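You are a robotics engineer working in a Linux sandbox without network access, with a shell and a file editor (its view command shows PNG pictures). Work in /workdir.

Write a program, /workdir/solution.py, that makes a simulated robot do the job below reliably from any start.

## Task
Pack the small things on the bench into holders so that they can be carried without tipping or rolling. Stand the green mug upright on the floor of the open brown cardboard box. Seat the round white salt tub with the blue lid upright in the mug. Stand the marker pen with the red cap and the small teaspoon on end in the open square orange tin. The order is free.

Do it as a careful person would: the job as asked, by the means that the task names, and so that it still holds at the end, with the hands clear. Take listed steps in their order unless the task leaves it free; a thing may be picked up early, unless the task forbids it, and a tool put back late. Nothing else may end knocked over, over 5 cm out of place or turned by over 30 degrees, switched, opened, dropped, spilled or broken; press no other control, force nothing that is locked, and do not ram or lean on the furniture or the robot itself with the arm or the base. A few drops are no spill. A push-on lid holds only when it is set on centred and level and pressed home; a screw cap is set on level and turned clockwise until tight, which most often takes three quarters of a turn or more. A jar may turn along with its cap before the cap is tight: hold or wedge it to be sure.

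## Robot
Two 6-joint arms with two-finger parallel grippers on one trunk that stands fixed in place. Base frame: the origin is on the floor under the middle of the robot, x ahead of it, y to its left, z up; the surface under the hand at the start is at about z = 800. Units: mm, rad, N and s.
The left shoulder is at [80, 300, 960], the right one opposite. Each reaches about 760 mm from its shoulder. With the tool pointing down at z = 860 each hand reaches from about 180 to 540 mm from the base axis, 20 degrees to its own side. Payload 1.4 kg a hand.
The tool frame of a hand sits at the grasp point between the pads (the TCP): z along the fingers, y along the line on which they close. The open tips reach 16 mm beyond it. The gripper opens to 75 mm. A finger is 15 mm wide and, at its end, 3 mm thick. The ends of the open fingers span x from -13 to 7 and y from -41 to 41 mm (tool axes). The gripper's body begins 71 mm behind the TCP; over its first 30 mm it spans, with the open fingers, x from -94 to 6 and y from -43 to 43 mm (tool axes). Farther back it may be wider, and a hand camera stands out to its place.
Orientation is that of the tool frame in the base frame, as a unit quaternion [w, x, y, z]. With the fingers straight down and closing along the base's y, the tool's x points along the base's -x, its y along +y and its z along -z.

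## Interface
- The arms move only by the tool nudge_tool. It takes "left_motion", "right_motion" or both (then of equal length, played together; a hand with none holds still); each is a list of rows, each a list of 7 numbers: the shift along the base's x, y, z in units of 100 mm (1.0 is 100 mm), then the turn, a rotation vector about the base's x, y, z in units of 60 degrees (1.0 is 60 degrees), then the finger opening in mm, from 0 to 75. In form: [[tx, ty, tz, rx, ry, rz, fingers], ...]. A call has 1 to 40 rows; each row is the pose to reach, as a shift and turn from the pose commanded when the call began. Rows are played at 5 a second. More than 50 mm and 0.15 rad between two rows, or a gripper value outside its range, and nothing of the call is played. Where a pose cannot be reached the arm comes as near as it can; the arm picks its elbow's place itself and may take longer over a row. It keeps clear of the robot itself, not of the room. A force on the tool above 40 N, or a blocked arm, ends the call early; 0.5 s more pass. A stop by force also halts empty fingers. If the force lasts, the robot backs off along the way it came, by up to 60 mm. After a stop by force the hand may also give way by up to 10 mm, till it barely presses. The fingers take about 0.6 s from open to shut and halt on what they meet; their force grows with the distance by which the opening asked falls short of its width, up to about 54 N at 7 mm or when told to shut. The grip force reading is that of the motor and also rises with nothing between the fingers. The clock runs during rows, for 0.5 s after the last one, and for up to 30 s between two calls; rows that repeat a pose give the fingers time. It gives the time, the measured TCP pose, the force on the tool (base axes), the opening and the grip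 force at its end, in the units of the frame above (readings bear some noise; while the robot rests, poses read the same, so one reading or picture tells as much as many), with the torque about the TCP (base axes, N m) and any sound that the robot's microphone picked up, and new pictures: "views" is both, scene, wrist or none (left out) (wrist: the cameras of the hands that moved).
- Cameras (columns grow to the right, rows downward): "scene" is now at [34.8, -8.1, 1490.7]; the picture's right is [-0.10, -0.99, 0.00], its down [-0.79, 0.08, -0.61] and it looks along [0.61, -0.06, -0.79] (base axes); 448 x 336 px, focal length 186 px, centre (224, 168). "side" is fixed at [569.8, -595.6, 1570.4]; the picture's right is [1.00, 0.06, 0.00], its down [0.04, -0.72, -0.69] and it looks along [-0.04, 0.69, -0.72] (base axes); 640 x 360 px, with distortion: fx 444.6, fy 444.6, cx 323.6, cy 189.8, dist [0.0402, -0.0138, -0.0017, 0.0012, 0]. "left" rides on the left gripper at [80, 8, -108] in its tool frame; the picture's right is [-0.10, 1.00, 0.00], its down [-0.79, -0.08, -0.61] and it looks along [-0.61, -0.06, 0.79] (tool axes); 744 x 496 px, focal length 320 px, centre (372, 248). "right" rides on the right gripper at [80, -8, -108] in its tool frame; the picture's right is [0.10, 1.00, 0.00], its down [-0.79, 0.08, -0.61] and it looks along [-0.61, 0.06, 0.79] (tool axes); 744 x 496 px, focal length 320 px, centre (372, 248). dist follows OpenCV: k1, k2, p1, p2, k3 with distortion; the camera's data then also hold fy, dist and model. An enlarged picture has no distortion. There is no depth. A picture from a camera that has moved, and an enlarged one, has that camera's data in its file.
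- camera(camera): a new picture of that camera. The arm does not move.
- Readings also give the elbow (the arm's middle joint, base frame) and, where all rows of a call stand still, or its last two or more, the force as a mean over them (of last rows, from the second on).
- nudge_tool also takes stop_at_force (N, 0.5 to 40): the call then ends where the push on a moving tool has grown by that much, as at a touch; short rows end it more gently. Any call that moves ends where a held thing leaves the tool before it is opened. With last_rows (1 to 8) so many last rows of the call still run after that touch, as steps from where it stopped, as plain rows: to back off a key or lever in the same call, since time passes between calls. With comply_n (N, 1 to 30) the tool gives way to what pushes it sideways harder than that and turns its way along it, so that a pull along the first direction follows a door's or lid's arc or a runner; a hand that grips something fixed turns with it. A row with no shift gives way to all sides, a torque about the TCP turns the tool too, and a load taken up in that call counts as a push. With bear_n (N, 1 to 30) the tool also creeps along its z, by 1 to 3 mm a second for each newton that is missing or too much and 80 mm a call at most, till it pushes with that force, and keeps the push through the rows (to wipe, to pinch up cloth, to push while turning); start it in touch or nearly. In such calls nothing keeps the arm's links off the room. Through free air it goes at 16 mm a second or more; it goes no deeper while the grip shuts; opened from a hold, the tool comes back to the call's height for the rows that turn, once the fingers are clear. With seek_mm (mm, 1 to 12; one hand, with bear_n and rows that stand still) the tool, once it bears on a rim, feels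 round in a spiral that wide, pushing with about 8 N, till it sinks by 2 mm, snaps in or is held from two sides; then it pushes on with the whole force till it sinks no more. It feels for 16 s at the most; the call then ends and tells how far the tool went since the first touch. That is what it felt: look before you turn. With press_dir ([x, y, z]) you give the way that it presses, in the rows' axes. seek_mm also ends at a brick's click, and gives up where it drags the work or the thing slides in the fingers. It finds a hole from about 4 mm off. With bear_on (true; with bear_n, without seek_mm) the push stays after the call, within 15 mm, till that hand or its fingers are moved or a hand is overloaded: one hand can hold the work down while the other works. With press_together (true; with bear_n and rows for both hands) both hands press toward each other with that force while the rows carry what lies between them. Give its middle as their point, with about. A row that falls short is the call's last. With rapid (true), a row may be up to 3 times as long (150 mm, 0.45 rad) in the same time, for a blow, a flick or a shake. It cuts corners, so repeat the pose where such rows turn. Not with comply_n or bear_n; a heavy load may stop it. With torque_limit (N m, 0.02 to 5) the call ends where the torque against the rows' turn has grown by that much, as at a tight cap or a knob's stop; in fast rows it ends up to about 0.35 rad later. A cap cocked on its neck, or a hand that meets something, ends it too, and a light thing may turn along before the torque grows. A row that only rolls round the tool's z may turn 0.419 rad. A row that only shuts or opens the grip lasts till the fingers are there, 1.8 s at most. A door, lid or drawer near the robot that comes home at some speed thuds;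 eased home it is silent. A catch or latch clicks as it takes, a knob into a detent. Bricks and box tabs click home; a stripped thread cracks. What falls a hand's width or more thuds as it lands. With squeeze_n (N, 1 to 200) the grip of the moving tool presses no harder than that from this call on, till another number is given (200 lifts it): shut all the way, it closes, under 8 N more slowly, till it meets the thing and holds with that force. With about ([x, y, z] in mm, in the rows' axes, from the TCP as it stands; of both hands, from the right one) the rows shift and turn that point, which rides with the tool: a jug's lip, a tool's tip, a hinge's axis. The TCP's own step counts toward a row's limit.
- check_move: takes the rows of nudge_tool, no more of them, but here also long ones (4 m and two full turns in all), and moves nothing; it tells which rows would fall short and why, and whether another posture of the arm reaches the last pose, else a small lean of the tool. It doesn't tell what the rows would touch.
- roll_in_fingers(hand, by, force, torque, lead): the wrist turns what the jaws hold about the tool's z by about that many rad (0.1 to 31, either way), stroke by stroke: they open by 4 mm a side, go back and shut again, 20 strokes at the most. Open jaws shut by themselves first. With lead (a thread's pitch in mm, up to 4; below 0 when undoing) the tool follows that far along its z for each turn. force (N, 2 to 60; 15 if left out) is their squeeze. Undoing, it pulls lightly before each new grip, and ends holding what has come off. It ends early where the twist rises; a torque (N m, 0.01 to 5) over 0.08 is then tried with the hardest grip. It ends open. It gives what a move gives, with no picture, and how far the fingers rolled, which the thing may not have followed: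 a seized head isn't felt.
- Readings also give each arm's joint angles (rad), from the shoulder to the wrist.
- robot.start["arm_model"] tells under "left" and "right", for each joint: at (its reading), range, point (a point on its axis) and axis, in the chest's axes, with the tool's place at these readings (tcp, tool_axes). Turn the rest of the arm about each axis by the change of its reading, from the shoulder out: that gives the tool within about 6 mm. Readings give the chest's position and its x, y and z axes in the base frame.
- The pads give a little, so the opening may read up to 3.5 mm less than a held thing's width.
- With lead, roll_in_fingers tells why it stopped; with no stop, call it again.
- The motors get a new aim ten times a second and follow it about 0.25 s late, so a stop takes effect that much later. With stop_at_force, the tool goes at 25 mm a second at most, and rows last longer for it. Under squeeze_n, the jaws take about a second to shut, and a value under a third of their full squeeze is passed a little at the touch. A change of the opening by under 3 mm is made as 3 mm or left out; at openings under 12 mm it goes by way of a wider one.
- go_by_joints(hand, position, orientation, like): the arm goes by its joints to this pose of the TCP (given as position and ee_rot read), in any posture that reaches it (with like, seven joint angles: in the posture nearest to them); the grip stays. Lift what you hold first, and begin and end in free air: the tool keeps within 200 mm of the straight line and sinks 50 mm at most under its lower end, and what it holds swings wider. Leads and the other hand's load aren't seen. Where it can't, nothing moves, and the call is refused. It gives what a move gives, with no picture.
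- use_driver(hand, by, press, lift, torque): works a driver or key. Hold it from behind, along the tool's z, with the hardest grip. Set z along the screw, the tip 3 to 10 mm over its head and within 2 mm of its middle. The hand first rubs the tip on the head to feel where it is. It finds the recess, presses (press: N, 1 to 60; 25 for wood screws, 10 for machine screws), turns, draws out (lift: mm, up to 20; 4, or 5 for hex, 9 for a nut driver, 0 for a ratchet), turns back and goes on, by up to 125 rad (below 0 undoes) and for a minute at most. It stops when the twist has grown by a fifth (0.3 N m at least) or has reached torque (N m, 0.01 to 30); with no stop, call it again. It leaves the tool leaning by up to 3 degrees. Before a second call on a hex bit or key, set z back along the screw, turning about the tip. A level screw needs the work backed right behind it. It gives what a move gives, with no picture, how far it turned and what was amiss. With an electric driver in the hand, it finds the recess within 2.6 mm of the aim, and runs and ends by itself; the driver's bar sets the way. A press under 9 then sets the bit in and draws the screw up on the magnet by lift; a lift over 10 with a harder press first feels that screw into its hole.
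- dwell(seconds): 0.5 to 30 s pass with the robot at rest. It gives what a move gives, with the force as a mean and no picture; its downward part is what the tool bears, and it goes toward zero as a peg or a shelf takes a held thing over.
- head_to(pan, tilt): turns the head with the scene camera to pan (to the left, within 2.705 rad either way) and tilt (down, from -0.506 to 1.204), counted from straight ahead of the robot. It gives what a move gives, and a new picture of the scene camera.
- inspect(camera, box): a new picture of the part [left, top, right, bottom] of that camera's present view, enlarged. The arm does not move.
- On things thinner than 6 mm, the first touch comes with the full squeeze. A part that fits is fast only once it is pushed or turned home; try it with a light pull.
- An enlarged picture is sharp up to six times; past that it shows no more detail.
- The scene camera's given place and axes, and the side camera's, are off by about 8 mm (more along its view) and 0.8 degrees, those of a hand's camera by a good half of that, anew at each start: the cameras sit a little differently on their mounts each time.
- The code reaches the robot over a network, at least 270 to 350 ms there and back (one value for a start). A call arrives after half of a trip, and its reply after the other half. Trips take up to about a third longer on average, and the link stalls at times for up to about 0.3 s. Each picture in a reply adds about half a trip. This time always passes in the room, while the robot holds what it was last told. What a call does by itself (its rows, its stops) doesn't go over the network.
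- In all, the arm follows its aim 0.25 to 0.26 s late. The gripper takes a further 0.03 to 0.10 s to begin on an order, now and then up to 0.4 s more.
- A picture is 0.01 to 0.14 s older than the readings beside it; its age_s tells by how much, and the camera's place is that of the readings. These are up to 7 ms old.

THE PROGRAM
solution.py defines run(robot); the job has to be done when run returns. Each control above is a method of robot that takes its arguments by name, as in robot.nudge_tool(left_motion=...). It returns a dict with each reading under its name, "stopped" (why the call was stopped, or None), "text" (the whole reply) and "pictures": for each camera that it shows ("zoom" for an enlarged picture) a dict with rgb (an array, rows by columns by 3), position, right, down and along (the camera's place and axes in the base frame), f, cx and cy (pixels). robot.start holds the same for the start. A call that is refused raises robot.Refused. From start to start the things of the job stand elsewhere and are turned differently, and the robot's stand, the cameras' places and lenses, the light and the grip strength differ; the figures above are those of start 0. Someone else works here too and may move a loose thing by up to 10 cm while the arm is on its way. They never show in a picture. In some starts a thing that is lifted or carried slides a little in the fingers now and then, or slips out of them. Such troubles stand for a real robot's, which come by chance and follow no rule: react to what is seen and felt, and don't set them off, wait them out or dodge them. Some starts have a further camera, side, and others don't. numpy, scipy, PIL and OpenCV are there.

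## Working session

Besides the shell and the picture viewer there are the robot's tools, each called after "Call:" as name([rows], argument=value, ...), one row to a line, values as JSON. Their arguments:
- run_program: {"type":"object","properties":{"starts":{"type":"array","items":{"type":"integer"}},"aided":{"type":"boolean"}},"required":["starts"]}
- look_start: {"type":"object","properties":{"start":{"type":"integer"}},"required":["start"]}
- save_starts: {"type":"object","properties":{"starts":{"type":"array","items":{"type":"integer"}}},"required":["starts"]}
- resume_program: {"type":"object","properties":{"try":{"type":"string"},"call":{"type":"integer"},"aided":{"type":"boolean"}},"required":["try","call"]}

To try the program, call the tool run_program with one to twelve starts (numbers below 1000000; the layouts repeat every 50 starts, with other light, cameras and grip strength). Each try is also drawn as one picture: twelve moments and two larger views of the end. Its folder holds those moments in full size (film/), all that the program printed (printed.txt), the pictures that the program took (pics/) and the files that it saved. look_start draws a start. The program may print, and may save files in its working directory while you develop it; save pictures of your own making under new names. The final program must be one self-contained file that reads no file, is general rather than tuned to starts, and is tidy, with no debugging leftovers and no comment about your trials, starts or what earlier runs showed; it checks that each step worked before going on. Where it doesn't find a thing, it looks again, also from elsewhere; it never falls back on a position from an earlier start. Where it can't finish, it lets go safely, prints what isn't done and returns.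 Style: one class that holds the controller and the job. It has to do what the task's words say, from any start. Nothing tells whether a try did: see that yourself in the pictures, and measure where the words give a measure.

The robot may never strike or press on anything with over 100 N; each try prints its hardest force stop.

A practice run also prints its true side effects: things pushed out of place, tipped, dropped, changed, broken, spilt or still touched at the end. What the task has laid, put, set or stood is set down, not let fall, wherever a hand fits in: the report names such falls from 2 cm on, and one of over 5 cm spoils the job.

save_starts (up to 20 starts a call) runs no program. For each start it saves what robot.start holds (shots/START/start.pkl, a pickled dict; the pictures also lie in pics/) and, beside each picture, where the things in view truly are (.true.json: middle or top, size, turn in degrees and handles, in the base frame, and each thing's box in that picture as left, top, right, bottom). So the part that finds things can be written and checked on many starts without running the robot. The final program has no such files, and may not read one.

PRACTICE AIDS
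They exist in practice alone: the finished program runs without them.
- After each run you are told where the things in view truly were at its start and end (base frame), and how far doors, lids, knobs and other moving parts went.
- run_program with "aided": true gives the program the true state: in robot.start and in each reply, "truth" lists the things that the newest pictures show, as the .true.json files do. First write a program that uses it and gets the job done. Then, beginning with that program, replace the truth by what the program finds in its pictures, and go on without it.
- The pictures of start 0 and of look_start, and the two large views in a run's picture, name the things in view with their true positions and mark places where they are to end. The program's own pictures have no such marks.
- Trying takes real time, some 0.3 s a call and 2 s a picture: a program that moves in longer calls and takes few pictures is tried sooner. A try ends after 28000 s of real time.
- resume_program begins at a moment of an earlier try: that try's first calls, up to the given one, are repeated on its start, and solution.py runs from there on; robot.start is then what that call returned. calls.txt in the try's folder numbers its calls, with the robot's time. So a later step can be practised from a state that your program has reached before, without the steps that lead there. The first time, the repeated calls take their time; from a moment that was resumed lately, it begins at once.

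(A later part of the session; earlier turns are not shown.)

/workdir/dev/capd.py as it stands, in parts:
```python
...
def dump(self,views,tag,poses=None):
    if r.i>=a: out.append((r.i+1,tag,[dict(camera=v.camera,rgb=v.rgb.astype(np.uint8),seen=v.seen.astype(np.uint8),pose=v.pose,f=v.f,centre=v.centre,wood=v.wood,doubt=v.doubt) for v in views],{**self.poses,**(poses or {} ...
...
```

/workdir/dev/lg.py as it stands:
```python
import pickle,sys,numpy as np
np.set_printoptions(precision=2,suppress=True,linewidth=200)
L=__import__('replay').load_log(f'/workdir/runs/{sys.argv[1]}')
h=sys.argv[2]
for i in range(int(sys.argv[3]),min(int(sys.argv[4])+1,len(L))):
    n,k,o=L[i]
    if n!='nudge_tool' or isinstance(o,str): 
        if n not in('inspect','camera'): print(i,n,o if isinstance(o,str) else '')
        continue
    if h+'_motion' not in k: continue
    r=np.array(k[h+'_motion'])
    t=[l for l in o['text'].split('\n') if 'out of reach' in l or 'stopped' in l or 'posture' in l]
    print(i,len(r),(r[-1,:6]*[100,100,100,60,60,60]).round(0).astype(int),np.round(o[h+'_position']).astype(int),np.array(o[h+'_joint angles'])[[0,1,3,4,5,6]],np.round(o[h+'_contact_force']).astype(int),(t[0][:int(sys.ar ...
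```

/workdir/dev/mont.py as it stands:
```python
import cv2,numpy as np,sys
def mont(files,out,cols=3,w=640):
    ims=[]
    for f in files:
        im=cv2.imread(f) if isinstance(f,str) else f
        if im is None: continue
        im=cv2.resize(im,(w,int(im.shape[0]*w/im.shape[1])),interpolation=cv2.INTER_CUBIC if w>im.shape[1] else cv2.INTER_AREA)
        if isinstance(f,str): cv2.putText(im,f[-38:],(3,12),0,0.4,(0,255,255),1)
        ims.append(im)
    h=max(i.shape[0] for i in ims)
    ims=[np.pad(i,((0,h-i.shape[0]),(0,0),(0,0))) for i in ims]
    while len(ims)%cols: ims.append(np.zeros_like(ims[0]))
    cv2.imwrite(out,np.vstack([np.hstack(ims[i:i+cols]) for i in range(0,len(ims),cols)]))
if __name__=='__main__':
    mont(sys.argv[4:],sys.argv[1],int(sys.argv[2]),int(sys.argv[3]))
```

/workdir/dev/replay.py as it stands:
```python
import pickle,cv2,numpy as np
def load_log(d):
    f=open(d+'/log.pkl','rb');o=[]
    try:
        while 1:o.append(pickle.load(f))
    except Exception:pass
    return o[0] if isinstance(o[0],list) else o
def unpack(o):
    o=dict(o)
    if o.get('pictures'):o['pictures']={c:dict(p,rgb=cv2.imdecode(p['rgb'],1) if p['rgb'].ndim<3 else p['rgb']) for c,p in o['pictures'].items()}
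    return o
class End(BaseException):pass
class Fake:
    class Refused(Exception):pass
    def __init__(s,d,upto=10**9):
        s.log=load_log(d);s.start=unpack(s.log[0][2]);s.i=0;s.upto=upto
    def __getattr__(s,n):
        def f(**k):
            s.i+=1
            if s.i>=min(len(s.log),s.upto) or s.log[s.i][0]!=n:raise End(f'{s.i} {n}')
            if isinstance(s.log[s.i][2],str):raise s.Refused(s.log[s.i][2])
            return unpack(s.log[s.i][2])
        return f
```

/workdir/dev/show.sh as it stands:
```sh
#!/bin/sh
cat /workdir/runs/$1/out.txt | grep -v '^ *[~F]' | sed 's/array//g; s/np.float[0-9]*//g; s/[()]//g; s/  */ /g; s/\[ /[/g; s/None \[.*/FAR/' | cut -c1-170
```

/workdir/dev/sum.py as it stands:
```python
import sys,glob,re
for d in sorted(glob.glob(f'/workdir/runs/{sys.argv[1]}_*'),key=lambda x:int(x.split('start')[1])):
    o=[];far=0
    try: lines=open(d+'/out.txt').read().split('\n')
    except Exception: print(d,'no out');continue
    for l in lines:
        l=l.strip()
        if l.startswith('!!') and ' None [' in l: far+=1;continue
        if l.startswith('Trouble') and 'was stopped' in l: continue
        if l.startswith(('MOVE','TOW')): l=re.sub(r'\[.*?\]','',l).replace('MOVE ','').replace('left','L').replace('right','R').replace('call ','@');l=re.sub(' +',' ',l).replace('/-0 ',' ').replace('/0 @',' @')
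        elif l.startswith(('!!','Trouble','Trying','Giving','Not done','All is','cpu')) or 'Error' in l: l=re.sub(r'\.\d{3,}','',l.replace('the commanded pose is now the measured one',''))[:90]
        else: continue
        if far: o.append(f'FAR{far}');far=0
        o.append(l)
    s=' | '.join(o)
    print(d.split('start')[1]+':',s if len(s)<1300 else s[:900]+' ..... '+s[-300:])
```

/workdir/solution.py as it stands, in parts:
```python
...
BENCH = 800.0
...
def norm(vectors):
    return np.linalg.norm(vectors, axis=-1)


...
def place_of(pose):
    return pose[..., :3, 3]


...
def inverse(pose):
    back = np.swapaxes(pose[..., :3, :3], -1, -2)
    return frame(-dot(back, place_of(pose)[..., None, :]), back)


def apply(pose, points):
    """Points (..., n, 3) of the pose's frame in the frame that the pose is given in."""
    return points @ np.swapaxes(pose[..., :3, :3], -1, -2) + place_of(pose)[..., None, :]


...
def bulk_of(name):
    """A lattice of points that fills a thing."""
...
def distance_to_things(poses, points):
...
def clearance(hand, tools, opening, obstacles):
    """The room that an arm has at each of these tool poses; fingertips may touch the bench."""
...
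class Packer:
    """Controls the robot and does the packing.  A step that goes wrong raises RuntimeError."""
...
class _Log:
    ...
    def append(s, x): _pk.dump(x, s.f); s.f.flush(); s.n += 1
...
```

Call:
run_program(starts=[119,121,122,123,124,126,127,150,166])

```text
start 119: the program ran to its end; ended at 473 s after 380 calls; force stops 0; side effects: none; picture: runs/039_start119/film.png
truly, at the start (base frame, mm): mug middle [687.0, -35.0, 847.0], turned -61.0 degrees; bag box top [644.0, 210.0, 804.0], turned 64.0 degrees; salt tub middle [319.0, 235.0, 861.0], turned -179.0 degrees; marker pen middle [298.0, 89.0, 809.0], turned -122.0 degrees; black tea tin middle [500.0, -24.0, 856.0], turned 10.0 degrees; teaspoon middle [366.0, -217.0, 807.0], turned 80.0 degrees; box for folded bags middle [644.0, 210.0, 845.0], turned 64.0 degrees; lid middle [730.0, -280.0, 809.0], turned -90.0 degrees; flour scoop middle [710.0, -445.0, 821.0], turned 0.0 degrees; rubber stamp middle [580.0, -590.0, 839.0], turned -90.0 degrees; left packing bench drawer middle [573.0, 88.0, 672.0], slid to 0.0 (shut 0.0, open 620.0); right packing bench drawer middle [573.0, -628.0, 672.0], slid to 0.0 (shut 0.0, open 620.0)
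truly, at the end (base frame, mm): mug middle [629.0, 229.0, 851.0], turned -53.0 degrees; bag box top [644.0, 210.0, 804.0], turned 64.0 degrees; salt tub middle [622.0, 241.0, 872.0], turned -162.0 degrees; marker pen middle [514.0, -31.0, 870.0], turned 143.0 degrees; black tea tin middle [500.0, -24.0, 856.0], turned 10.0 degrees; teaspoon middle [498.0, -25.0, 863.0], turned 62.0 degrees; rubber stamp middle [580.0, -590.0, 839.0], turned -90.0 degrees; box for folded bags middle [644.0, 210.0, 845.0], turned 64.0 degrees
truly, parts that move: left packing bench drawer slides from 0 (shut) to 620 (open) mm: 0 at the start, 0 to 0 on the way, 0 at the end; right packing bench drawer slides from 0 (shut) to 620 (open) mm: 0 at the start, 0 to 0 on the way, 0 at the end; price checker switch turns from -7 (shut) to 7 (open) degrees: -7 at the start, -7 to -7 on the way, -7 at the end

start 121: the program ran to its end; ended at 641 s after 497 calls; force stops 0; side effects: none; picture: runs/039_start121/film.png
truly, at the start (base frame, mm): mug middle [605.0, -38.0, 847.0], turned -104.0 degrees; bag box top [686.0, 336.0, 804.0], turned 61.0 degrees; salt tub middle [485.0, 311.0, 861.0], turned 52.0 degrees; marker pen middle [473.0, 13.0, 809.0], turned 4.0 degrees; black tea tin middle [634.0, -186.0, 856.0], turned -87.0 degrees; teaspoon middle [483.0, -335.0, 807.0], turned 155.0 degrees; box for folded bags middle [686.0, 336.0, 845.0], turned 61.0 degrees; rubber stamp middle [680.0, -540.0, 839.0], turned -90.0 degrees; left packing bench drawer middle [673.0, 138.0, 672.0], slid to 0.0 (shut 0.0, open 620.0); flour scoop middle [810.0, -395.0, 821.0], turned 0.0 degrees; lid middle [830.0, -230.0, 809.0], turned -90.0 degrees; right packing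 bench drawer middle [673.0, -578.0, 672.0], slid to 0.0 (shut 0.0, open 620.0)
truly, at the end (base frame, mm): mug middle [661.0, 344.0, 851.0], turned -71.0 degrees; bag box top [686.0, 336.0, 804.0], turned 61.0 degrees; salt tub middle [656.0, 361.0, 872.0], turned 49.0 degrees; marker pen middle [639.0, -182.0, 872.0], turned 151.0 degrees; black tea tin middle [634.0, -186.0, 856.0], turned -87.0 degrees; teaspoon middle [634.0, -197.0, 866.0], turned 5.0 degrees
truly, parts that move: left packing bench drawer slides from 0 (shut) to 620 (open) mm: 0 at the start, 0 to 0 on the way, 0 at the end; right packing bench drawer slides from 0 (shut) to 620 (open) mm: 0 at the start, 0 to 0 on the way, 0 at the end

start 122: the program ran to its end; ended at 527 s after 412 calls; force stops 0; side effects: none; picture: runs/039_start122/film.png
truly, at the start (base frame, mm): mug middle [646.0, 16.0, 847.0], turned -18.0 degrees; bag box top [541.0, 232.0, 804.0], turned -111.0 degrees; salt tub middle [314.0, 165.0, 861.0], turned -31.0 degrees; marker pen middle [390.0, 37.0, 809.0], turned 143.0 degrees; black tea tin middle [374.0, -152.0, 856.0], turned -74.0 degrees; teaspoon middle [359.0, -242.0, 807.0], turned -176.0 degrees; box for folded bags middle [541.0, 232.0, 845.0], turned -111.0 degrees; rubber stamp middle [530.0, -540.0, 839.0], turned -90.0 degrees; flour scoop middle [660.0, -395.0, 821.0], turned 0.0 degrees; lid middle [680.0, -230.0, 809.0], turned -90.0 degrees; ink pad middle [540.0, -670.0, 808.0], turned -90.0 degrees; cereal bowl middle [730.0, -560.0, 834.0], turned -90.0 degrees
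truly, at the end (base frame, mm): mug middle [534.0, 256.0, 851.0], turned 3.0 degrees; bag box top [541.0, 232.0, 804.0], turned -111.0 degrees; salt tub middle [520.0, 255.0, 872.0], turned -1.0 degrees; marker pen middle [392.0, -161.0, 871.0], turned 154.0 degrees; black tea tin middle [374.0, -152.0, 856.0], turned -74.0 degrees; teaspoon middle [393.0, -140.0, 873.0], turned -32.0 degrees; box for folded bags middle [541.0, 232.0, 845.0], turned -111.0 degrees; rubber stamp middle [530.0, -540.0, 839.0], turned -90.0 degrees; flour scoop middle [660.0, -395.0, 821.0], turned 0.0 degrees
truly, parts that move: price checker switch turns from -7 (shut) to 7 (open) degrees: -7 at the start, -7 to -7 on the way, -7 at the end; right packing bench drawer slides from 0 (shut) to 620 (open) mm: 0 at the start, 0 to 0 on the way, 0 at the end

start 123: the program ran to its end; ended at 563 s after 417 calls; force stops 0; side effects: none; picture: runs/039_start123/film.png
truly, at the start (base frame, mm): mug middle [705.0, -26.0, 847.0], turned -127.0 degrees; bag box top [678.0, 382.0, 804.0], turned -127.0 degrees; salt tub middle [440.0, 157.0, 861.0], turned 117.0 degrees; marker pen middle [317.0, 110.0, 809.0], turned 110.0 degrees; black tea tin middle [464.0, -51.0, 856.0], turned -108.0 degrees; teaspoon middle [406.0, -292.0, 807.0], turned 95.0 degrees; rubber stamp middle [580.0, -490.0, 839.0], turned -90.0 degrees; box for folded bags middle [678.0, 382.0, 845.0], turned -127.0 degrees; left packing bench drawer middle [573.0, 188.0, 672.0], slid to 0.0 (shut 0.0, open 620.0); flour scoop middle [710.0, -345.0, 821.0], turned 0.0 degrees; lid middle [730.0, -180.0, 809.0], turned -90.0 degrees; ink pad middle [590.0, -620.0, 808.0], turned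 -90.0 degrees; cereal bowl middle [780.0, -510.0, 834.0], turned -90.0 degrees
truly, at the end (base frame, mm): mug middle [670.0, 384.0, 851.0], turned -69.0 degrees; bag box top [678.0, 382.0, 804.0], turned -127.0 degrees; salt tub middle [667.0, 402.0, 872.0], turned 137.0 degrees; marker pen middle [517.0, 32.0, 871.0], turned -140.0 degrees; black tea tin middle [498.0, 23.0, 856.0], turned -103.0 degrees; teaspoon middle [488.0, 25.0, 865.0], turned 40.0 degrees; rubber stamp middle [580.0, -490.0, 839.0], turned -90.0 degrees; ink pad middle [590.0, -620.0, 808.0], turned -90.0 degrees; box for folded bags middle [678.0, 382.0, 845.0], turned -127.0 degrees
truly, parts that move: left packing bench drawer slides from 0 (shut) to 620 (open) mm: 0 at the start, 0 to 0 on the way, 0 at the end; price checker switch turns from -7 (shut) to 7 (open) degrees: -7 at the start, -7 to -7 on the way, -7 at the end; spray bottle trigger turns from 0 (shut) to 20 (open) degrees: -0 at the start, -0 to -0 on the way, -0 at the end; right packing bench drawer slides from 0 (shut) to 620 (open) mm: 0 at the start, 0 to 0 on the way, 0 at the end

start 124: the program ran to its end; ended at 549 s after 412 calls; force stops 0; side effects: none; picture: runs/039_start124/film.png
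truly, at the start (base frame, mm): mug middle [730.0, -122.0, 847.0], turned -65.0 degrees; bag box top [655.0, 103.0, 804.0], turned 22.0 degrees; salt tub middle [278.0, 187.0, 861.0], turned 101.0 degrees; marker pen middle [324.0, -84.0, 809.0], turned 26.0 degrees; black tea tin middle [481.0, -138.0, 856.0], turned -69.0 degrees; teaspoon middle [426.0, -339.0, 807.0], turned 63.0 degrees; box for folded bags middle [655.0, 103.0, 845.0], turned 22.0 degrees; lid middle [730.0, -280.0, 809.0], turned -90.0 degrees; flour scoop middle [710.0, -445.0, 821.0], turned 0.0 degrees; rubber stamp middle [580.0, -590.0, 839.0], turned -90.0 degrees; left packing bench drawer middle [573.0, 88.0, 672.0], slid to 0.0 (shut 0.0, open 620.0)
truly, at the end (base frame, mm): mug middle [631.0, 110.0, 851.0], turned -50.0 degrees; bag box top [655.0, 103.0, 804.0], turned 22.0 degrees; salt tub middle [623.0, 121.0, 872.0], turned 127.0 degrees; marker pen middle [471.0, -133.0, 871.0], turned 14.0 degrees; black tea tin middle [481.0, -138.0, 856.0], turned -69.0 degrees; teaspoon middle [506.0, -149.0, 874.0], turned -36.0 degrees; rubber stamp middle [580.0, -590.0, 839.0], turned -90.0 degrees
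truly, parts that move: left packing bench drawer slides from 0 (shut) to 620 (open) mm: 0 at the start, 0 to 0 on the way, 0 at the end; price checker switch turns from -7 (shut) to 7 (open) degrees: -7 at the start, -7 to -7 on the way, -7 at the end; right packing bench drawer slides from 0 (shut) to 620 (open) mm: 0 at the start, 0 to 0 on the way, 0 at the end

start 126: the program ran to its end; ended at 695 s after 512 calls; force stops 0; side effects: none; picture: runs/039_start126/film.png
truly, at the start (base frame, mm): mug middle [675.0, -127.0, 847.0], turned -91.0 degrees; bag box top [620.0, 320.0, 804.0], turned 121.0 degrees; salt tub middle [355.0, 180.0, 861.0], turned -62.0 degrees; marker pen middle [537.0, 150.0, 809.0], turned -18.0 degrees; black tea tin middle [439.0, 2.0, 856.0], turned -178.0 degrees; teaspoon middle [378.0, -122.0, 807.0], turned 63.0 degrees; box for folded bags middle [620.0, 320.0, 845.0], turned 121.0 degrees; rubber stamp middle [630.0, -490.0, 839.0], turned -90.0 degrees; left packing bench drawer middle [623.0, 188.0, 672.0], slid to 0.0 (shut 0.0, open 620.0); flour scoop middle [760.0, -345.0, 821.0], turned 0.0 degrees; right packing bench drawer middle [623.0, -528.0, 672.0], slid to 0.0 (shut 0.0, open 620.0); ink pad middle [640.0, -620.0, 808.0], turned -90.0 degrees; lid middle [780.0, -180.0, 809.0], turned -90.0 degrees
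truly, at the end (base frame, mm): mug middle [641.0, 314.0, 851.0], turned -26.0 degrees; bag box top [620.0, 320.0, 804.0], turned 121.0 degrees; salt tub middle [628.0, 322.0, 872.0], turned -14.0 degrees; marker pen middle [431.0, -8.0, 869.0], turned 45.0 degrees; black tea tin middle [439.0, 2.0, 856.0], turned -178.0 degrees; teaspoon middle [459.0, 9.0, 872.0], turned 68.0 degrees; box for folded bags middle [620.0, 320.0, 845.0], turned 121.0 degrees; rubber stamp middle [630.0, -490.0, 839.0], turned -90.0 degrees
truly, parts that move: left packing bench drawer slides from 0 (shut) to 620 (open) mm: 0 at the start, 0 to 0 on the way, 0 at the end; right packing bench drawer slides from 0 (shut) to 620 (open) mm: 0 at the start, 0 to 0 on the way, 0 at the end; price checker switch turns from -7 (shut) to 7 (open) degrees: -7 at the start, -7 to -7 on the way, -7 at the end

start 127: the program ran to its end; ended at 596 s after 445 calls; force stops 0; side effects: none; picture: runs/039_start127/film.png
truly, at the start (base frame, mm): mug middle [637.0, -70.0, 847.0], turned 170.0 degrees; bag box top [503.0, 339.0, 804.0], turned 124.0 degrees; salt tub middle [264.0, 170.0, 861.0], turned 123.0 degrees; marker pen middle [373.0, 113.0, 809.0], turned -87.0 degrees; black tea tin middle [420.0, -50.0, 856.0], turned -150.0 degrees; teaspoon middle [320.0, -341.0, 807.0], turned 150.0 degrees; box for folded bags middle [503.0, 339.0, 845.0], turned 124.0 degrees; rubber stamp middle [530.0, -540.0, 839.0], turned -90.0 degrees; flour scoop middle [660.0, -395.0, 821.0], turned 0.0 degrees; lid middle [680.0, -230.0, 809.0], turned -90.0 degrees; left packing bench drawer middle [523.0, 138.0, 672.0], slid to 0.0 (shut 0.0, open 620.0); ink pad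 middle [540.0, -670.0, 808.0], turned -90.0 degrees; cereal bowl middle [730.0, -560.0, 834.0], turned -90.0 degrees
truly, at the end (base frame, mm): mug middle [535.0, 346.0, 851.0], turned -97.0 degrees; bag box top [503.0, 339.0, 804.0], turned 124.0 degrees; salt tub middle [539.0, 365.0, 872.0], turned -177.0 degrees; marker pen middle [448.0, -60.0, 870.0], turned 177.0 degrees; black tea tin middle [431.0, -54.0, 856.0], turned -150.0 degrees; teaspoon middle [423.0, -59.0, 866.0], turned -33.0 degrees; box for folded bags middle [503.0, 339.0, 845.0], turned 124.0 degrees; rubber stamp middle [530.0, -540.0, 839.0], turned -90.0 degrees; flour scoop middle [660.0, -395.0, 821.0], turned 0.0 degrees
truly, parts that move: left packing bench drawer slides from 0 (shut) to 620 (open) mm: 0 at the start, 0 to 0 on the way, 0 at the end; price checker switch turns from -7 (shut) to 7 (open) degrees: -7 at the start, -7 to -7 on the way, -7 at the end; right packing bench drawer slides from 0 (shut) to 620 (open) mm: 0 at the start, 0 to 0 on the way, 0 at the end

start 150: the program ran to its end; ended at 800 s after 645 calls; force stops 0; side effects: mug tipped; mug was dropped, not set down; mug was let fall 8 cm into its place; picture: runs/039_start150/film.png
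truly, at the start (base frame, mm): mug middle [713.0, -25.0, 847.0], turned 79.0 degrees; bag box top [719.0, 260.0, 804.0], turned -63.0 degrees; salt tub middle [417.0, 206.0, 861.0], turned 164.0 degrees; marker pen middle [508.0, 200.0, 809.0], turned 112.0 degrees; black tea tin middle [438.0, -27.0, 856.0], turned 5.0 degrees; teaspoon middle [620.0, -196.0, 807.0], turned -168.0 degrees; box for folded bags middle [719.0, 260.0, 845.0], turned -63.0 degrees; rubber stamp middle [680.0, -490.0, 839.0], turned -90.0 degrees; left packing bench drawer middle [673.0, 188.0, 672.0], slid to 0.0 (shut 0.0, open 620.0); flour scoop middle [810.0, -345.0, 821.0], turned 0.0 degrees; right packing bench drawer middle [673.0, -528.0, 672.0], slid to 0.0 (shut 0.0, open 620.0); ink pad middle [690.0, -620.0, 808.0], turned -90.0 degrees
truly, at the end (base frame, mm): mug middle [812.0, -25.0, 831.0], turned -18.0 degrees; bag box top [719.0, 260.0, 804.0], turned -63.0 degrees; salt tub middle [417.0, 206.0, 861.0], turned 164.0 degrees; marker pen middle [477.0, -127.0, 870.0], turned -30.0 degrees; black tea tin middle [467.0, -116.0, 856.0], turned 8.0 degrees; teaspoon middle [487.0, -108.0, 873.0], turned -51.0 degrees
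truly, parts that move: left packing bench drawer slides from 0 (shut) to 620 (open) mm: 0 at the start, 0 to 0 on the way, 0 at the end; right packing bench drawer slides from 0 (shut) to 620 (open) mm: 0 at the start, 0 to 0 on the way, 0 at the end

start 166: the program ran to its end; ended at 590 s after 464 calls; force stops 0; side effects: none; picture: runs/039_start166/film.png
truly, at the start (base frame, mm): mug middle [661.0, -15.0, 847.0], turned -33.0 degrees; salt tub middle [359.0, 205.0, 861.0], turned -92.0 degrees; marker pen middle [483.0, 30.0, 809.0], turned -34.0 degrees; black tea tin middle [432.0, -102.0, 856.0], turned 106.0 degrees; teaspoon middle [450.0, -319.0, 807.0], turned -139.0 degrees; box for folded bags middle [670.0, 213.0, 845.0], turned -168.0 degrees; rubber stamp middle [580.0, -540.0, 839.0], turned -90.0 degrees; left packing bench drawer middle [573.0, 138.0, 672.0], slid to 0.0 (shut 0.0, open 620.0); flour scoop middle [710.0, -395.0, 821.0], turned 0.0 degrees; lid middle [730.0, -230.0, 809.0], turned -90.0 degrees; right packing bench drawer middle [573.0, -578.0, 672.0], slid to 0.0 (shut 0.0, open 620.0); ink pad middle [590.0, -670.0, 808.0], turned -90.0 degrees
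truly, at the end (base frame, mm): mug middle [670.0, 234.0, 851.0], turned -19.0 degrees; salt tub middle [657.0, 239.0, 872.0], turned -91.0 degrees; marker pen middle [439.0, -91.0, 868.0], turned -117.0 degrees; black tea tin middle [433.0, -102.0, 856.0], turned 106.0 degrees; teaspoon middle [431.0, -104.0, 864.0], turned -17.0 degrees; rubber stamp middle [580.0, -540.0, 839.0], turned -90.0 degrees
truly, parts that move: left packing bench drawer slides from 0 (shut) to 620 (open) mm: 0 at the start, 0 to 0 on the way, 0 at the end; right packing bench drawer slides from 0 (shut) to 620 (open) mm: 0 at the start, 0 to 0 on the way, 0 at the end; price checker switch turns from -7 (shut) to 7 (open) degrees: -7 at the start, -7 to -7 on the way, -7 at the end
```

```bash
cd /workdir/dev && python3 sum.py 039; ./show.sh 039_start150 | sed -n '/MOVE mug\|TOW/,$p' | head -24
```

```text
119: mug L 4.5 -46/58 @58 | tub L 7.7 -19/46 @121 | !! 143 stopped in row 5 (left hand): the held thing left the tool;  [] | tub L 7.7 -21/46 @166 | pen L 2.2 58/-14 @231 | spoon R 8.1 81/0 @303 | All is packed. | cpu 71 MB 396
121: mug L 0.8 -20/50 @58 | FAR1 | tub L 5.8 5/70 @121 | FAR1 | pen L 8.5 relay 3/28 @184 | pen R 2.0 105/-7 @235 | !! 257 stopped in row 4 (right hand): the held thing left the tool;  [] | pen R 2.5 -74/-14 @281 | spoon R 11.9 relay -26/35 @340 | Trouble: the spoon is not where it was. | spoon R 11.4 relay -35/0 @372 | spoon R 5.3 -77/0 @422 | All is packed. | cpu 96 MB 404
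122: mug L 0.7 -33/50 @58 | tub L 7.1 -26/54 @118 | !! 135 stopped in row 5 (left hand): the held thing left the tool;  [] | tub L 7.3 -39/54 @158 | pen L 3.5 -37/7 @211 | spoon R 24.8 relay 4/-14 @289 | spoon R 8.1 -104/-14 @337 | All is packed. | cpu 82 MB 394
123: mug R 16.5 relay 9/66 @77 | !! 97 stopped in row 1 (right hand): the held thing left the tool;  [] | TOW R 34/62 @120 | mug L 9.0 -50/66 @157 | tub L 5.9 -24/70 @216 | pen L 1.6 -71/-14 @278 | spoon R 8.5 95/0 @340 | All is packed. | cpu 84 MB 397
124: mug R 13.2 relay 40/66 @61 | mug L 0.8 -26/50 @121 | tub L 7.9 -48/54 @182 | pen R 2.8 26/0 @237 | spoon R 13.6 relay 63/21 @295 | spoon R 7.1 -30/0 @339 | All is packed. | cpu 70 MB 385
126: mug R 14.6 relay 44/50 @56 | mug L 0.2 -21/40 @109 | tub L 7.0 -40/62 @169 | pen L 8.1 -19/42 @219 | spoon R 14.8 relay 63/28 @302 | spoon L 7.6 30/0 @351 | Trouble: the spoon is not where it was. | spoon R 12.6 relay 29/42 @386 | spoon R 8.2 14/0 @436 | All is packed. | cpu 102 MB 390
127: mug R 5.8 relay 5/50 @58 | mug L 0.0 -49/28 @114 | tub L 8.0 -52/46 @176 | pen L 3.4 93/0 @227 | spoon R 15.6 relay -29/0 @306 | spoon L 10.1 -120/0 @369 | All is packed. | cpu 103 MB 385
150: mug R 13.6 relay 24/66 @68 | !! 94 stopped in row 6 (right hand): the held thing left the tool;  [] | Trouble: no hand can get at the mug. | Trouble: no hand can get at the mug. | Trouble: no hand can get at the mug. | pen L 3.2 112/-21 @138 | !! 158 stopped in row 5 (left hand): the held thing left the tool;  [] | pen L 3.2 111/-21 @183 | spoon R 11.7 relay 13/14 @262 | !! 284 stopped in row 5 (right hand): the held thing left the tool;  [] | spoon R 14.0 relay 13/21 @308 | spoon L 6.1 -135/0 @360 | Trouble: no hand can get at the mug. | Trouble: no hand can get at the mug. | Trouble: no hand can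 get at the mug. | Trouble: no hand can get at the mug. | Trouble: no hand can get at the mug. | Trouble: no hand can get at the mug. | Trouble: no hand can get at the mug. | Trouble: no hand can get at the mug. | Not done: the mug is not in the box; the tub is not in the mug. | cpu 244 MB 407
166: mug L 3.1 -38/58 @57 | tub L 6.6 -5/62 @115 | pen L 9.5 -34/28 @175 | !! 193 stopped in row 1 (left hand): the held thing left the tool;  [] | pen L 9.4 -35/28 @217 | spoon R 13.8 relay 42/0 @298 | spoon R 6.8 105/0 @343 | !! 367 stopped in row 4 (right hand): the held thing left the tool;  [] | spoon L 9.2 -97/-7 @390 | All is packed. | cpu 89 MB 398
MOVE mug right 13.6 relay [-22.4 -27. 89.2] 24/66/0 call 68
 take look [-2.8 0.3 0.1 0. 0. 1.7] 0.56 0.96 0.67
 take look [1.1 -0.9 0.8 0. 0. -0.2] 1.0 0.99 0.64
 take look [0.8 0.5 0.2 0. 0. 0. ] 1.0 1.0 0.63
 take look [-0.1 2. 0.4 0. 0. 0. ] 1.0 0.98 0.67
 grip 11.4 53.4 [-3.7, -1.7, 1.8] [0.4 -0.4 1.3]
 in hand [-0.7 0.5 0.8 0.6 -5.7 -0.5] 0.98 1.0 [0.59] 9.6
 put cost 2.2703131111946755
!! 94 stopped in row 6 right hand: the held thing left the tool; the commanded pose is now the measured one []
Trouble: the right arm was stopped stopped in row 6 right hand: the held thing left the tool; the commanded pose is now the measured one.
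 locate box [[710.1, 263.4, 800. ], 117, 0.9, 3.0]
 locate tub [[407.4, 207.4, 800. ], 4, 0.98, 2.76]
 locate tin [[461.6, -114.3, 800. ], 99, 0.8, 3.0]
 locate mug [[576.4, -649. , 800. ], 131, 0.16, 2.0, [576.3, -649. , 800. ], -49, 0.16, 2.0]
 locate mug [[773.7, -57.4, 839. ], -18, 0.75, 3.0, [773.7, -57.4, 839. ], -18, 0.75, 3.0]
 locate pen [[498.1, 200.4, 800. ], 112, 0.97, 2.35]
 locate spoon [[616.4, -191.4, 800. ], -167, 0.83, 2.84]
Trouble: no hand can get at the mug.
 locate box [[710.2, 263.4, 800. ], 117, 0.9, 3.0]
 locate tub [[407.5, 207.5, 800. ], 2, 0.99, 2.76]
 locate tin [[461.7, -114.2, 800. ], 99, 0.8, 3.0]
 locate mug [[773.7, -57.4, 839. ], -18, 0.76, 3.0]
 locate pen [[498. , 200.4, 800. ], 112, 0.98, 2.35]
 locate spoon [[616.4, -191.4, 800. ], -167, 0.83, 2.84]
```

View /workdir/runs/039_start150/film.png

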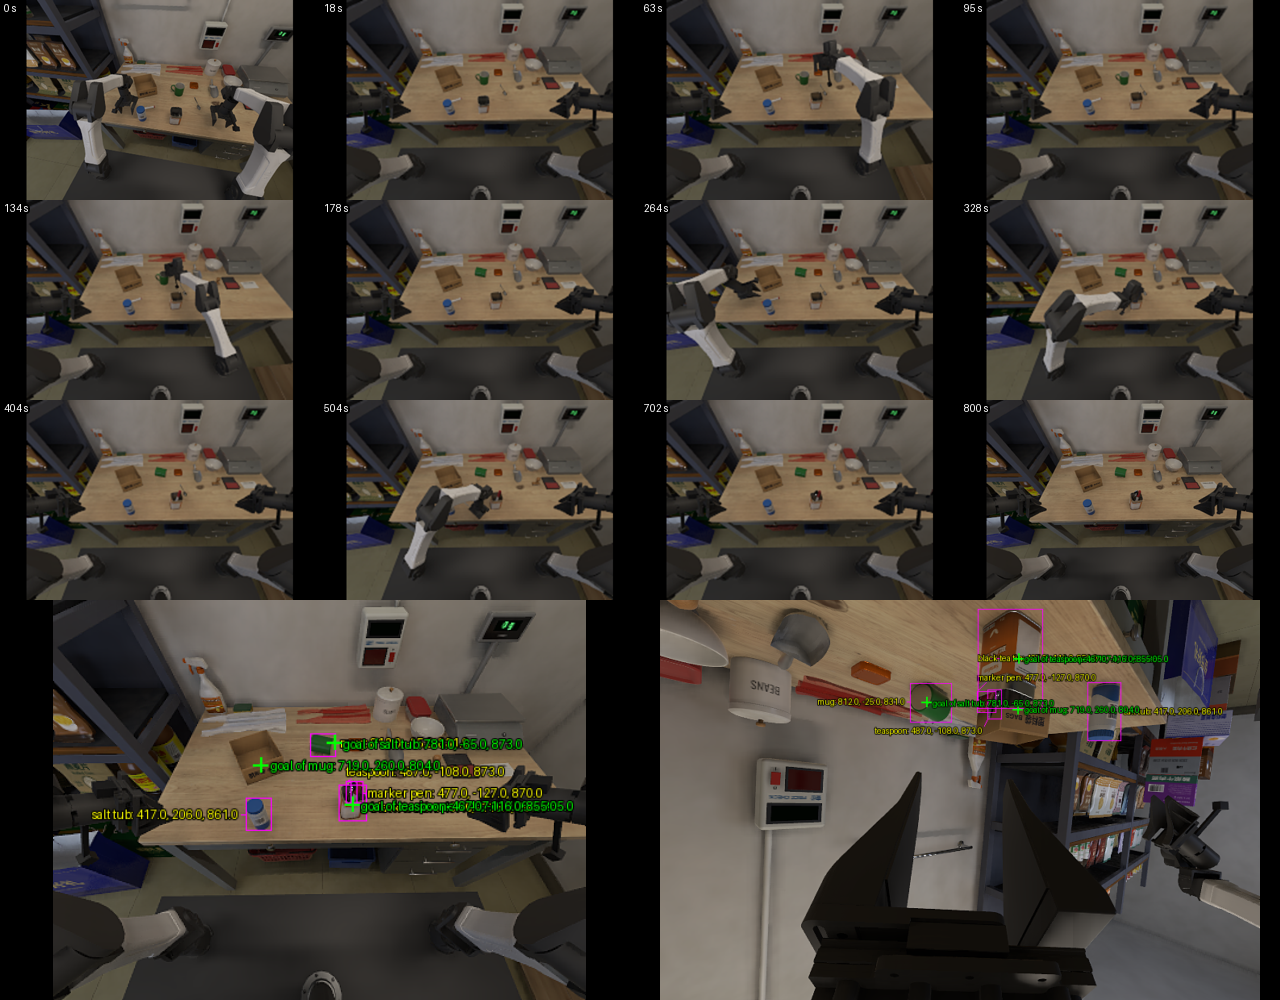

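```bash
cd /workdir/dev && python3 lg.py 039_start150 right 84 96; ./show.sh 039_start123 | sed -n '/MOVE mug/,$p' | head -14 | cut -c1-120;  python3 lg.py 039_start123 right 92 98; cat > drops.py <<'E'
import glob,re,numpy as np
from replay import load_log
for f in sorted(glob.glob('/workdir/runs/0*/out.txt')):
    n=int(f.split('/')[3][:3])
    if n<18: continue
    L=open(f).read().split('\n');cur=None;log=None
    for i,l in enumerate(L):
        if l.startswith(('MOVE','TOW')): cur=l
        if l.startswith('!!') and 'left the tool' in l and cur and cur.split()[1] in('mug','tub'):
            log=log or load_log(f[:-8]);c=int(l.split()[1]);h=cur.split()[2];nm=cur.split()[1]
            g=max(j for j in range(c+1) if 'squeeze_n' in log[j][1])
            a,b=(np.array(log[j][2][h+'_position']) for j in (g,c))
            after=[k for k in L[i:i+14] if k.startswith('  locate '+nm)]
            end=[]
            for k in L[i+1:]:
                if k.startswith(('MOVE','TOW')) or 'no hand' in k: break
                if k.startswith('  locate '+nm): end=re.findall(r'array\(\[(.*?)\]',k)[:1]
            print(f.split('/')[3],nm,'relay' if 'relay' in cur else '',cur.split()[-3],'from',a.round(),'moved',(b-a).round(),'calls',c-g,'end',end)
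E
python3 drops.py
```

```text
84 1 [-1  2 -2  0  0  0] [726 -68 902] [ 0.3   1.07  0.97 -0.11  1.43 -0.04] [-2 -2  0] 
85 1 [0 0 2 0 0 0] [726 -68 904] [ 0.3   1.07  0.97 -0.12  1.43 -0.05] [8 2 0] 
87 1 [0 1 0 0 0 0] [726 -67 903] [ 0.3   1.07  0.97 -0.12  1.43 -0.04] [0 0 1] 
88 1 [0 1 1 0 0 0] [725 -65 903] [ 0.31  1.07  0.97 -0.12  1.43 -0.04] [2 0 1] 
89 5 [0 0 0 0 0 0] [725 -66 903] [ 0.31  1.07  0.97 -0.12  1.43 -0.04] [-4 -2  2] 
90 3 [13  7 57  4 -8  0] [728 -64 911] [ 0.31  1.07  0.97 -0.14  1.42 -0.03] [-6 -2 -3] 
91 5 [-3 -2 28 -1  1  0] [726 -65 928] [ 0.31  1.05  0.92 -0.04  1.42 -0.04] [-7 -3 -5] 
92 1 [ 0 -1 10  0  0  0] [727 -65 936] [ 0.31  1.04  0.9  -0.01  1.42 -0.04] [ 0 -1 -4] 
94 15 [-130   73    1    6   10  -20] [ 696  -32 1064] [ 0.4   0.79  1.   -0.05  1.58  0.07] [-1 -1  0] F
95 dwell 
96 5 [0 0 0 0 0 0] [ 696  -33 1064] [ 0.4   0.79  1.   -0.05  1.58  0.07] [-2  0  0] 
MOVE mug right 16.5 relay [17.4 30.5 89.2] 9/66/0 call 77
 take look [-0.5 1.3 0.3 0. 0. 1.1] 0.52 0.97 0.56
 take look [1.1 -1.8 1.3 0. 0. -0.2] 1.0 1.0 0.65
 take look [1.2 0.4 0.6 0. 0. 0.2] 1.0 0.99 0.68
 take look [0.2 -0.2 0.1 0. 0. 0.2] 0.96 0.99 0.66
 grip 7.8 52.1 [-8.7, -2.3, 0.4] [-0.9 -0.7 -2.4]
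!! 97 stopped in row 1 right hand: the held thing left the tool; the commanded pose is now the measured one []
Trouble: the right arm was stopped stopped in row 1 right hand: the held thing left the tool; the commanded pose is now 
 locate box [[676. , 387.3, 800. ], 53, 0.87, 2.56]
 locate tub [[438. , 162.8, 800. ], -1, 0.99, 2.97]
 locate tin [[497.9, 29.6, 800. ], 75, 0.61, 2.76]
 locate mug [[732.2, -5.9, 800. ], -141, 0.86, 3.0, [732.2, -5.9, 800. ], -141, 0.86, 3.0]
 locate pen [[314.9, 114.4, 800. ], 109, 0.97, 2.49]
 locate spoon [[404.8, -288.4, 800. ], 95, 0.8, 2.0]
92 1 [-1  0 -2  0  0  0] [732 -47 903] [0.4  1.16 0.77 0.02 1.74 0.01] [-7 -2  1] 
94 5 [0 0 0 0 0 0] [732 -46 904] [0.4  1.17 0.76 0.02 1.74 0.01] [-9 -2  0] 
95 3 [12  5 55  3 -7  0] [734 -46 910] [0.4  1.17 0.76 0.01 1.74 0.01] [ 2  2 -3] 
96 5 [-3 -1 31  0  0  0] [734 -46 924] [0.4  1.16 0.7  0.09 1.74 0.01] [ 0  1 -5] 
97 1 [ 0  0 10  0  0  0] [740 -43 971] [0.4  1.13 0.65 0.09 1.74 0.01] [-2 -2 -1] F
98 dwell Traceback (most recent call last):
  File "/workdir/dev/drops.py", line 10, in <module>
    log=log or load_log(f[:-8]);c=int(l.split()[1]);h=cur.split()[2];nm=cur.split()[1]
               ~~~~~~~~^^^^^^^^
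  File "/workdir/dev/replay.py", line 3, in load_log
    f=open(d+'/log.pkl','rb');o=[]
FileNotFoundError: [Errno 2] No such file or directory: '/workdir/runs/023_start20/log.pkl'
```

```bash
cd /workdir/dev && sed -i 's/if n<18: continue/if n<18 or not glob.glob(f[:-7]+"log.pkl"): continue/; s/ and cur.split()\[1\] in(.mug.,.tub.)/ and cur.split()[1] in("mug","tub","pen","spoon")/' drops.py && python3 drops.py | sort -k2,2 | sed 's/  */ /g'; for r in 023_start20 024_start17 024_start27; do grep -A7 '^!!.*left the tool' ../runs/$r/out.txt | grep 'locate mug' | head -1 | cut -c1-70; done
```

```text
024_start17 mug -36/66/0 from [691. -42. 900.] moved [10. -3. 68.] calls 2 end ['716.6, -51.1, 800. ']
024_start27 mug relay 35/50/0 from [637. -41. 889.] moved [ 8. 4. 46.] calls 2 end ['668.5, -35.7, 800. ']
030_start105 mug -11/50/0 from [651. 87. 880.] moved [10. -3. 48.] calls 2 end ['651.2, 65.6, 800. ']
030_start38 mug relay 32/50/0 from [ 655. -139. 900.] moved [ 9. 1. 48.] calls 2 end [' 678.9, -146. , 800. ']
031_start100 mug relay 3/66/0 from [717. -73. 904.] moved [ 7. 4. 66.] calls 3 end ['722.9, -59.9, 800. ']
039_start123 mug relay 9/66/0 from [732. -46. 904.] moved [ 8. 4. 67.] calls 3 end ['732.2, -5.9, 800. ']
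039_start150 mug relay 24/66/0 from [725. -66. 903.] moved [-30. 33. 160.] calls 5 end ['773.7, -57.4, 839. ']
023_start15 pen 11/-7/0 from [424. 44. 824.] moved [ 15. -10. 69.] calls 4 end ['388.4, 50.5, 800. ']
039_start121 pen 105/-7/0 from [432. -47. 820.] moved [ 8. 7. 84.] calls 5 end ['470.8, -87.2, 800. ']
039_start150 pen 112/-21/0 from [484. 252. 828.] moved [ 13. -6. 110.] calls 5 end ['518. , 186.6, 800. ']
039_start166 pen -34/28/0 from [433. 72. 814.] moved [ 0. -1. 34.] calls 3 end ['483.1, 37. , 800. ']
023_start13 spoon -138/-28/0 from [ 404. -380. 818.] moved [ 63. 189. 298.] calls 6 end ['238.8, 19.5, 800. ']
023_start13 spoon relay -9/14/0 from [ 546. -228. 816.] moved [-7. -0. 76.] calls 7 end []
023_start15 spoon 54/0/0 from [ 368. -195. 818.] moved [ 0. -0. 36.] calls 3 end [' 344.2, -227.4, 800. ']
024_start27 spoon -29/21/0 from [ 274. -312. 819.] moved [-2. 0. 29.] calls 2 end [' 321.5, -342.5, 800. ']
029_start29 spoon -89/-14/0 from [ 444. -447. 814.] moved [-4. 2. 24.] calls 2 end [' 447. , -393.9, 800. ']
029_start29 spoon -90/-21/0 from [ 430. -437. 813.] moved [19. 20. 86.] calls 5 end [' 451.1, -394.7, 800. ']
029_start34 spoon relay -80/21/0 from [415. -28. 816.] moved [34. 87. 48.] calls 6 end ['438.9, -0.4, 800. ']
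030_start103 spoon -32/0/0 from [ 475. -298. 817.] moved [ 78. 68. 147.] calls 5 end [' 567.2, -187. , 800. ']
030_start103 spoon -36/0/0 from [ 499. -264. 817.] moved [ 17. -0. 157.] calls 5 end [' 435.5, -265. , 800. ']
030_start37 spoon 75/0/0 from [ 388. -334. 817.] moved [117. 105. 188.] calls 5 end [' 522., -266., 810.']
035_start104 spoon -135/-28/0 from [358. 142. 816.] moved [ 56. -130. 117.] calls 30 end ['285.8, 80.3, 815. ']
037_start111 spoon 15/0/0 from [ 453. -196. 816.] moved [ 32. 14. 111.] calls 5 end [' 432.6, -201.4, 800. ']
037_start111 spoon 73/7/0 from [ 536. -205. 817.] moved [19. 16. 81.] calls 5 end [' 527.6, -244.2, 800. ']
037_start111 spoon relay 71/14/0 from [ 539. -208. 818.] moved [-1. -1. 29.] calls 2 end [' 521.9, -253.4, 800. ']
037_start111 spoon relay 71/35/0 from [ 530. -272. 819.] moved [-6. 0. 22.] calls 2 end [' 526.6, -253.7, 800. ']
037_start116 spoon 33/35/0 from [ 460. -297. 817.] moved [0. 0. 0.] calls 0 end [' 506.7, -258.9, 800. ']
037_start116 spoon relay 35/0/0 from [ 462. -292. 816.] moved [-2. -1. 14.] calls 2 end [' 489.7, -241.2, 800. ']
037_start116 spoon relay 43/7/0 from [ 450. -278. 815.] moved [-4. -1. 21.] calls 2 end [' 485.2, -241.6, 800. ']
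039_start150 spoon relay 13/14/0 from [ 571. -203. 820.] moved [-1. -1. 28.] calls 2 end [' 611.5, -192.1, 800. ']
039_start166 spoon 105/0/0 from [ 315. -201. 815.] moved [ 82. 96. 320.] calls 6 end ['357.5, 98.4, 800. ']
029_start32 tub -20/62/0 from [382. 243. 901.] moved [10. -1. 51.] calls 2 end ['371.7, 237.2, 800. ']
029_start35 tub -24/70/0 from [415. 142. 899.] moved [134. -0. 176.] calls 5 end ['509.4, 132.1, 800. ']
030_start120 tub -6/70/0 from [522. 250. 897.] moved [ 8. -0. 51.] calls 2 end ['512.1, 254.8, 800. ']
039_start119 tub -19/46/0 from [317. 232. 922.] moved [10. -4. 51.] calls 2 end ['311.4, 232.2, 800. ']
039_start122 tub -26/54/0 from [310. 161. 917.] moved [ 8. -4. 47.] calls 2 end ['302.2, 165.6, 800. ']
  locate mug [(array([548.8, -80.5, 800. ]), 57, np.float64(0.95), np.
  locate mug [(array([716.6, -51.1, 800. ]), 101, np.float64(0.83), np
  locate mug [(array([668.5, -35.7, 800. ]), -159, np.float64(0.89), n
```

```bash
cd /workdir/dev && cat > capt.py <<'E'
# capture the packer's state at each loaded travel: capt.py RUN...
import sys,importlib.util,io,contextlib,os,copy
from replay import *
for run in sys.argv[1:]:
    d='/workdir/runs/'+run
    spec=importlib.util.spec_from_file_location('s',d+'/solution.py');S=importlib.util.module_from_spec(spec);spec.loader.exec_module(S)
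    r=Fake(d,260);out=[];tr=S.Packer.travel
    def travel(self,hand,goal):
        if self.hands[hand].held: out.append(copy.deepcopy((r.i+1,hand,goal,self.hands,self.poses,{k:v for k,v in self.state.items() if k!='pictures'})))
        if self.hands[hand].held=='pen': raise End('pen')
        return tr(self,hand,goal)
    S.Packer.travel=travel;S.Packer.dump=lambda *a:None
    with contextlib.redirect_stdout(io.StringIO()):
        try: S.Packer(r).run()
        except End as e: pass
    pickle.dump(out,open(f'/tmp/capt_{run}.pkl','wb'));print(run,[o[0] for o in out])
E
python3 capt.py 039_start150 039_start121 039_start124 039_start126 037_start108 037_start110 & python3 capt.py 039_start127 039_start119 039_start166 039_start122 037_start114 037_start117; wait
cat > /tmp/t7.py <<'E'
from t1 import *
import glob
for f in sorted(glob.glob('/tmp/capt_*')):
  for i,hand,goal,hands,poses,state in pickle.load(open(f,'rb')):
    j=Packer.__new__(Packer);j.hands,j.poses,j.state=hands,poses,state;st=hands[hand]
    if st.held=='pen' and len(sys.argv)<2: continue
    def follow(hand,path,pace):
        load=apply(path@inverse(st.grip),bulk_of(st.held));h=load[...,2].min(1)-BENCH
        c=clearance(hand,path,st.opening,poses);d=distance_to_things(poses,load).min(1)
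        print(f[10:-4],st.held,'len %.0f'%norm(place_of(path[-1]-path[0])[:2]),'h',h[[0,7,16,24,32,40,48,57,65]].astype(int),'arm',int(c[0]),int(c.min()),int(c[-1]),'load',int(d[0]),int(d.min()),int(d[-1]))
    j.follow=follow;j.travel(hand,goal)
E
cd /tmp; python3 t7.py
```

```text
039_start127 [85, 139, 195, 252]
039_start119 [87, 188, 250]
039_start166 [79, 140, 238]
039_start122 [83, 179, 233]
037_start114 [87, 148, 214]
037_start117 [83, 137, 221]
039_start150 [94, 158]
039_start121 [83, 144, 205]
039_start124 [88, 142, 203]
039_start126 [82, 136, 188, 246]
037_start108 [82, 140, 196]
037_start110 [83, 139, 235]
037_start108 mug len 184 h [ 33 133 129 126 123 120 117 114 114] arm 53 53 109 load 34 30 30
037_start108 tub len 245 h [ 32  32  62  89 113 133 150 166 125] arm 78 78 118 load 156 27 27
037_start110 mug len 257 h [ 28  73  96 120 143 166 189 214 115] arm 61 61 108 load 68 40 40
037_start110 tub len 292 h [ 30  30  70 105 132 152 165 171 125] arm 88 88 115 load 160 27 27
037_start114 mug len 332 h [ 31  74  89 103 118 133 147 163 114] arm 62 62 80 load 191 30 30
037_start114 tub len 283 h [ 32  32  68 104 139 173 204 235 125] arm 45 45 96 load 78 27 27
037_start117 mug len 239 h [ 34 155 147 139 132 125 120 114 114] arm 44 44 79 load 66 31 40
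037_start117 tub len 275 h [ 33  33  64  92 116 136 153 167 125] arm 91 91 95 load 139 27 27
039_start119 mug len 270 h [ 32 149 145 141 136 130 123 115 115] arm 18 18 101 load 80 29 29
039_start119 tub len 298 h [ 31  31  73 108 135 154 164 165 125] arm 47 47 121 load 48 27 27
039_start121 mug len 378 h [ 34  79  92 104 117 130 142 156 114] arm 85 68 82 load 43 30 30
039_start121 tub len 177 h [ 32 100 116 130 143 153 161 168 125] arm 73 73 89 load 47 27 27
039_start122 mug len 257 h [ 32 136 138 137 135 131 124 114 114] arm 56 56 76 load 72 30 30
039_start122 tub len 225 h [ 31  51  84 117 149 181 212 246 125] arm 60 60 122 load 70 27 27
039_start124 mug len 285 h [ 32 227 205 182 157 133 108  81  42] arm 38 38 60 load 79 30 54
039_start124 mug len 172 h [ 31 113 124 134 142 149 154 157 114] arm 68 68 106 load 60 30 30
039_start124 tub len 349 h [ 32  32  80 119 147 165 173 170 125] arm 47 47 119 load 226 27 27
039_start126 mug len 150 h [33 33 35 37 39 40 41 42 42] arm 103 39 39 load 178 65 65
039_start126 mug len 306 h [ 34  78  92 104 117 129 142 155 115] arm 38 38 105 load 73 31 40
039_start126 tub len 303 h [ 33  33  62  89 113 134 151 167 125] arm 90 90 97 load 87 27 27
039_start127 mug len 351 h [ 39 218 223 217 201 174 137  83  42] arm 43 43 73 load 119 31 74
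039_start127 mug len 549 h [ 34 178 166 156 145 135 125 115 115] arm 61 61 105 load 65 31 33
039_start127 tub len 337 h [ 34  34  64  91 114 134 149 161 125] arm 42 42 121 load 72 27 27
039_start150 mug len 149 h [ 26  78  90 102 113 123 133 143  43] arm 59 31 31 load 103 57 61
039_start166 mug len 248 h [ 33 146 140 135 129 124 120 114 114] arm 65 65 98 load 72 29 29
039_start166 tub len 300 h [ 34  34  74 107 134 153 165 170 125] arm 75 75 120 load 121 27 27
```

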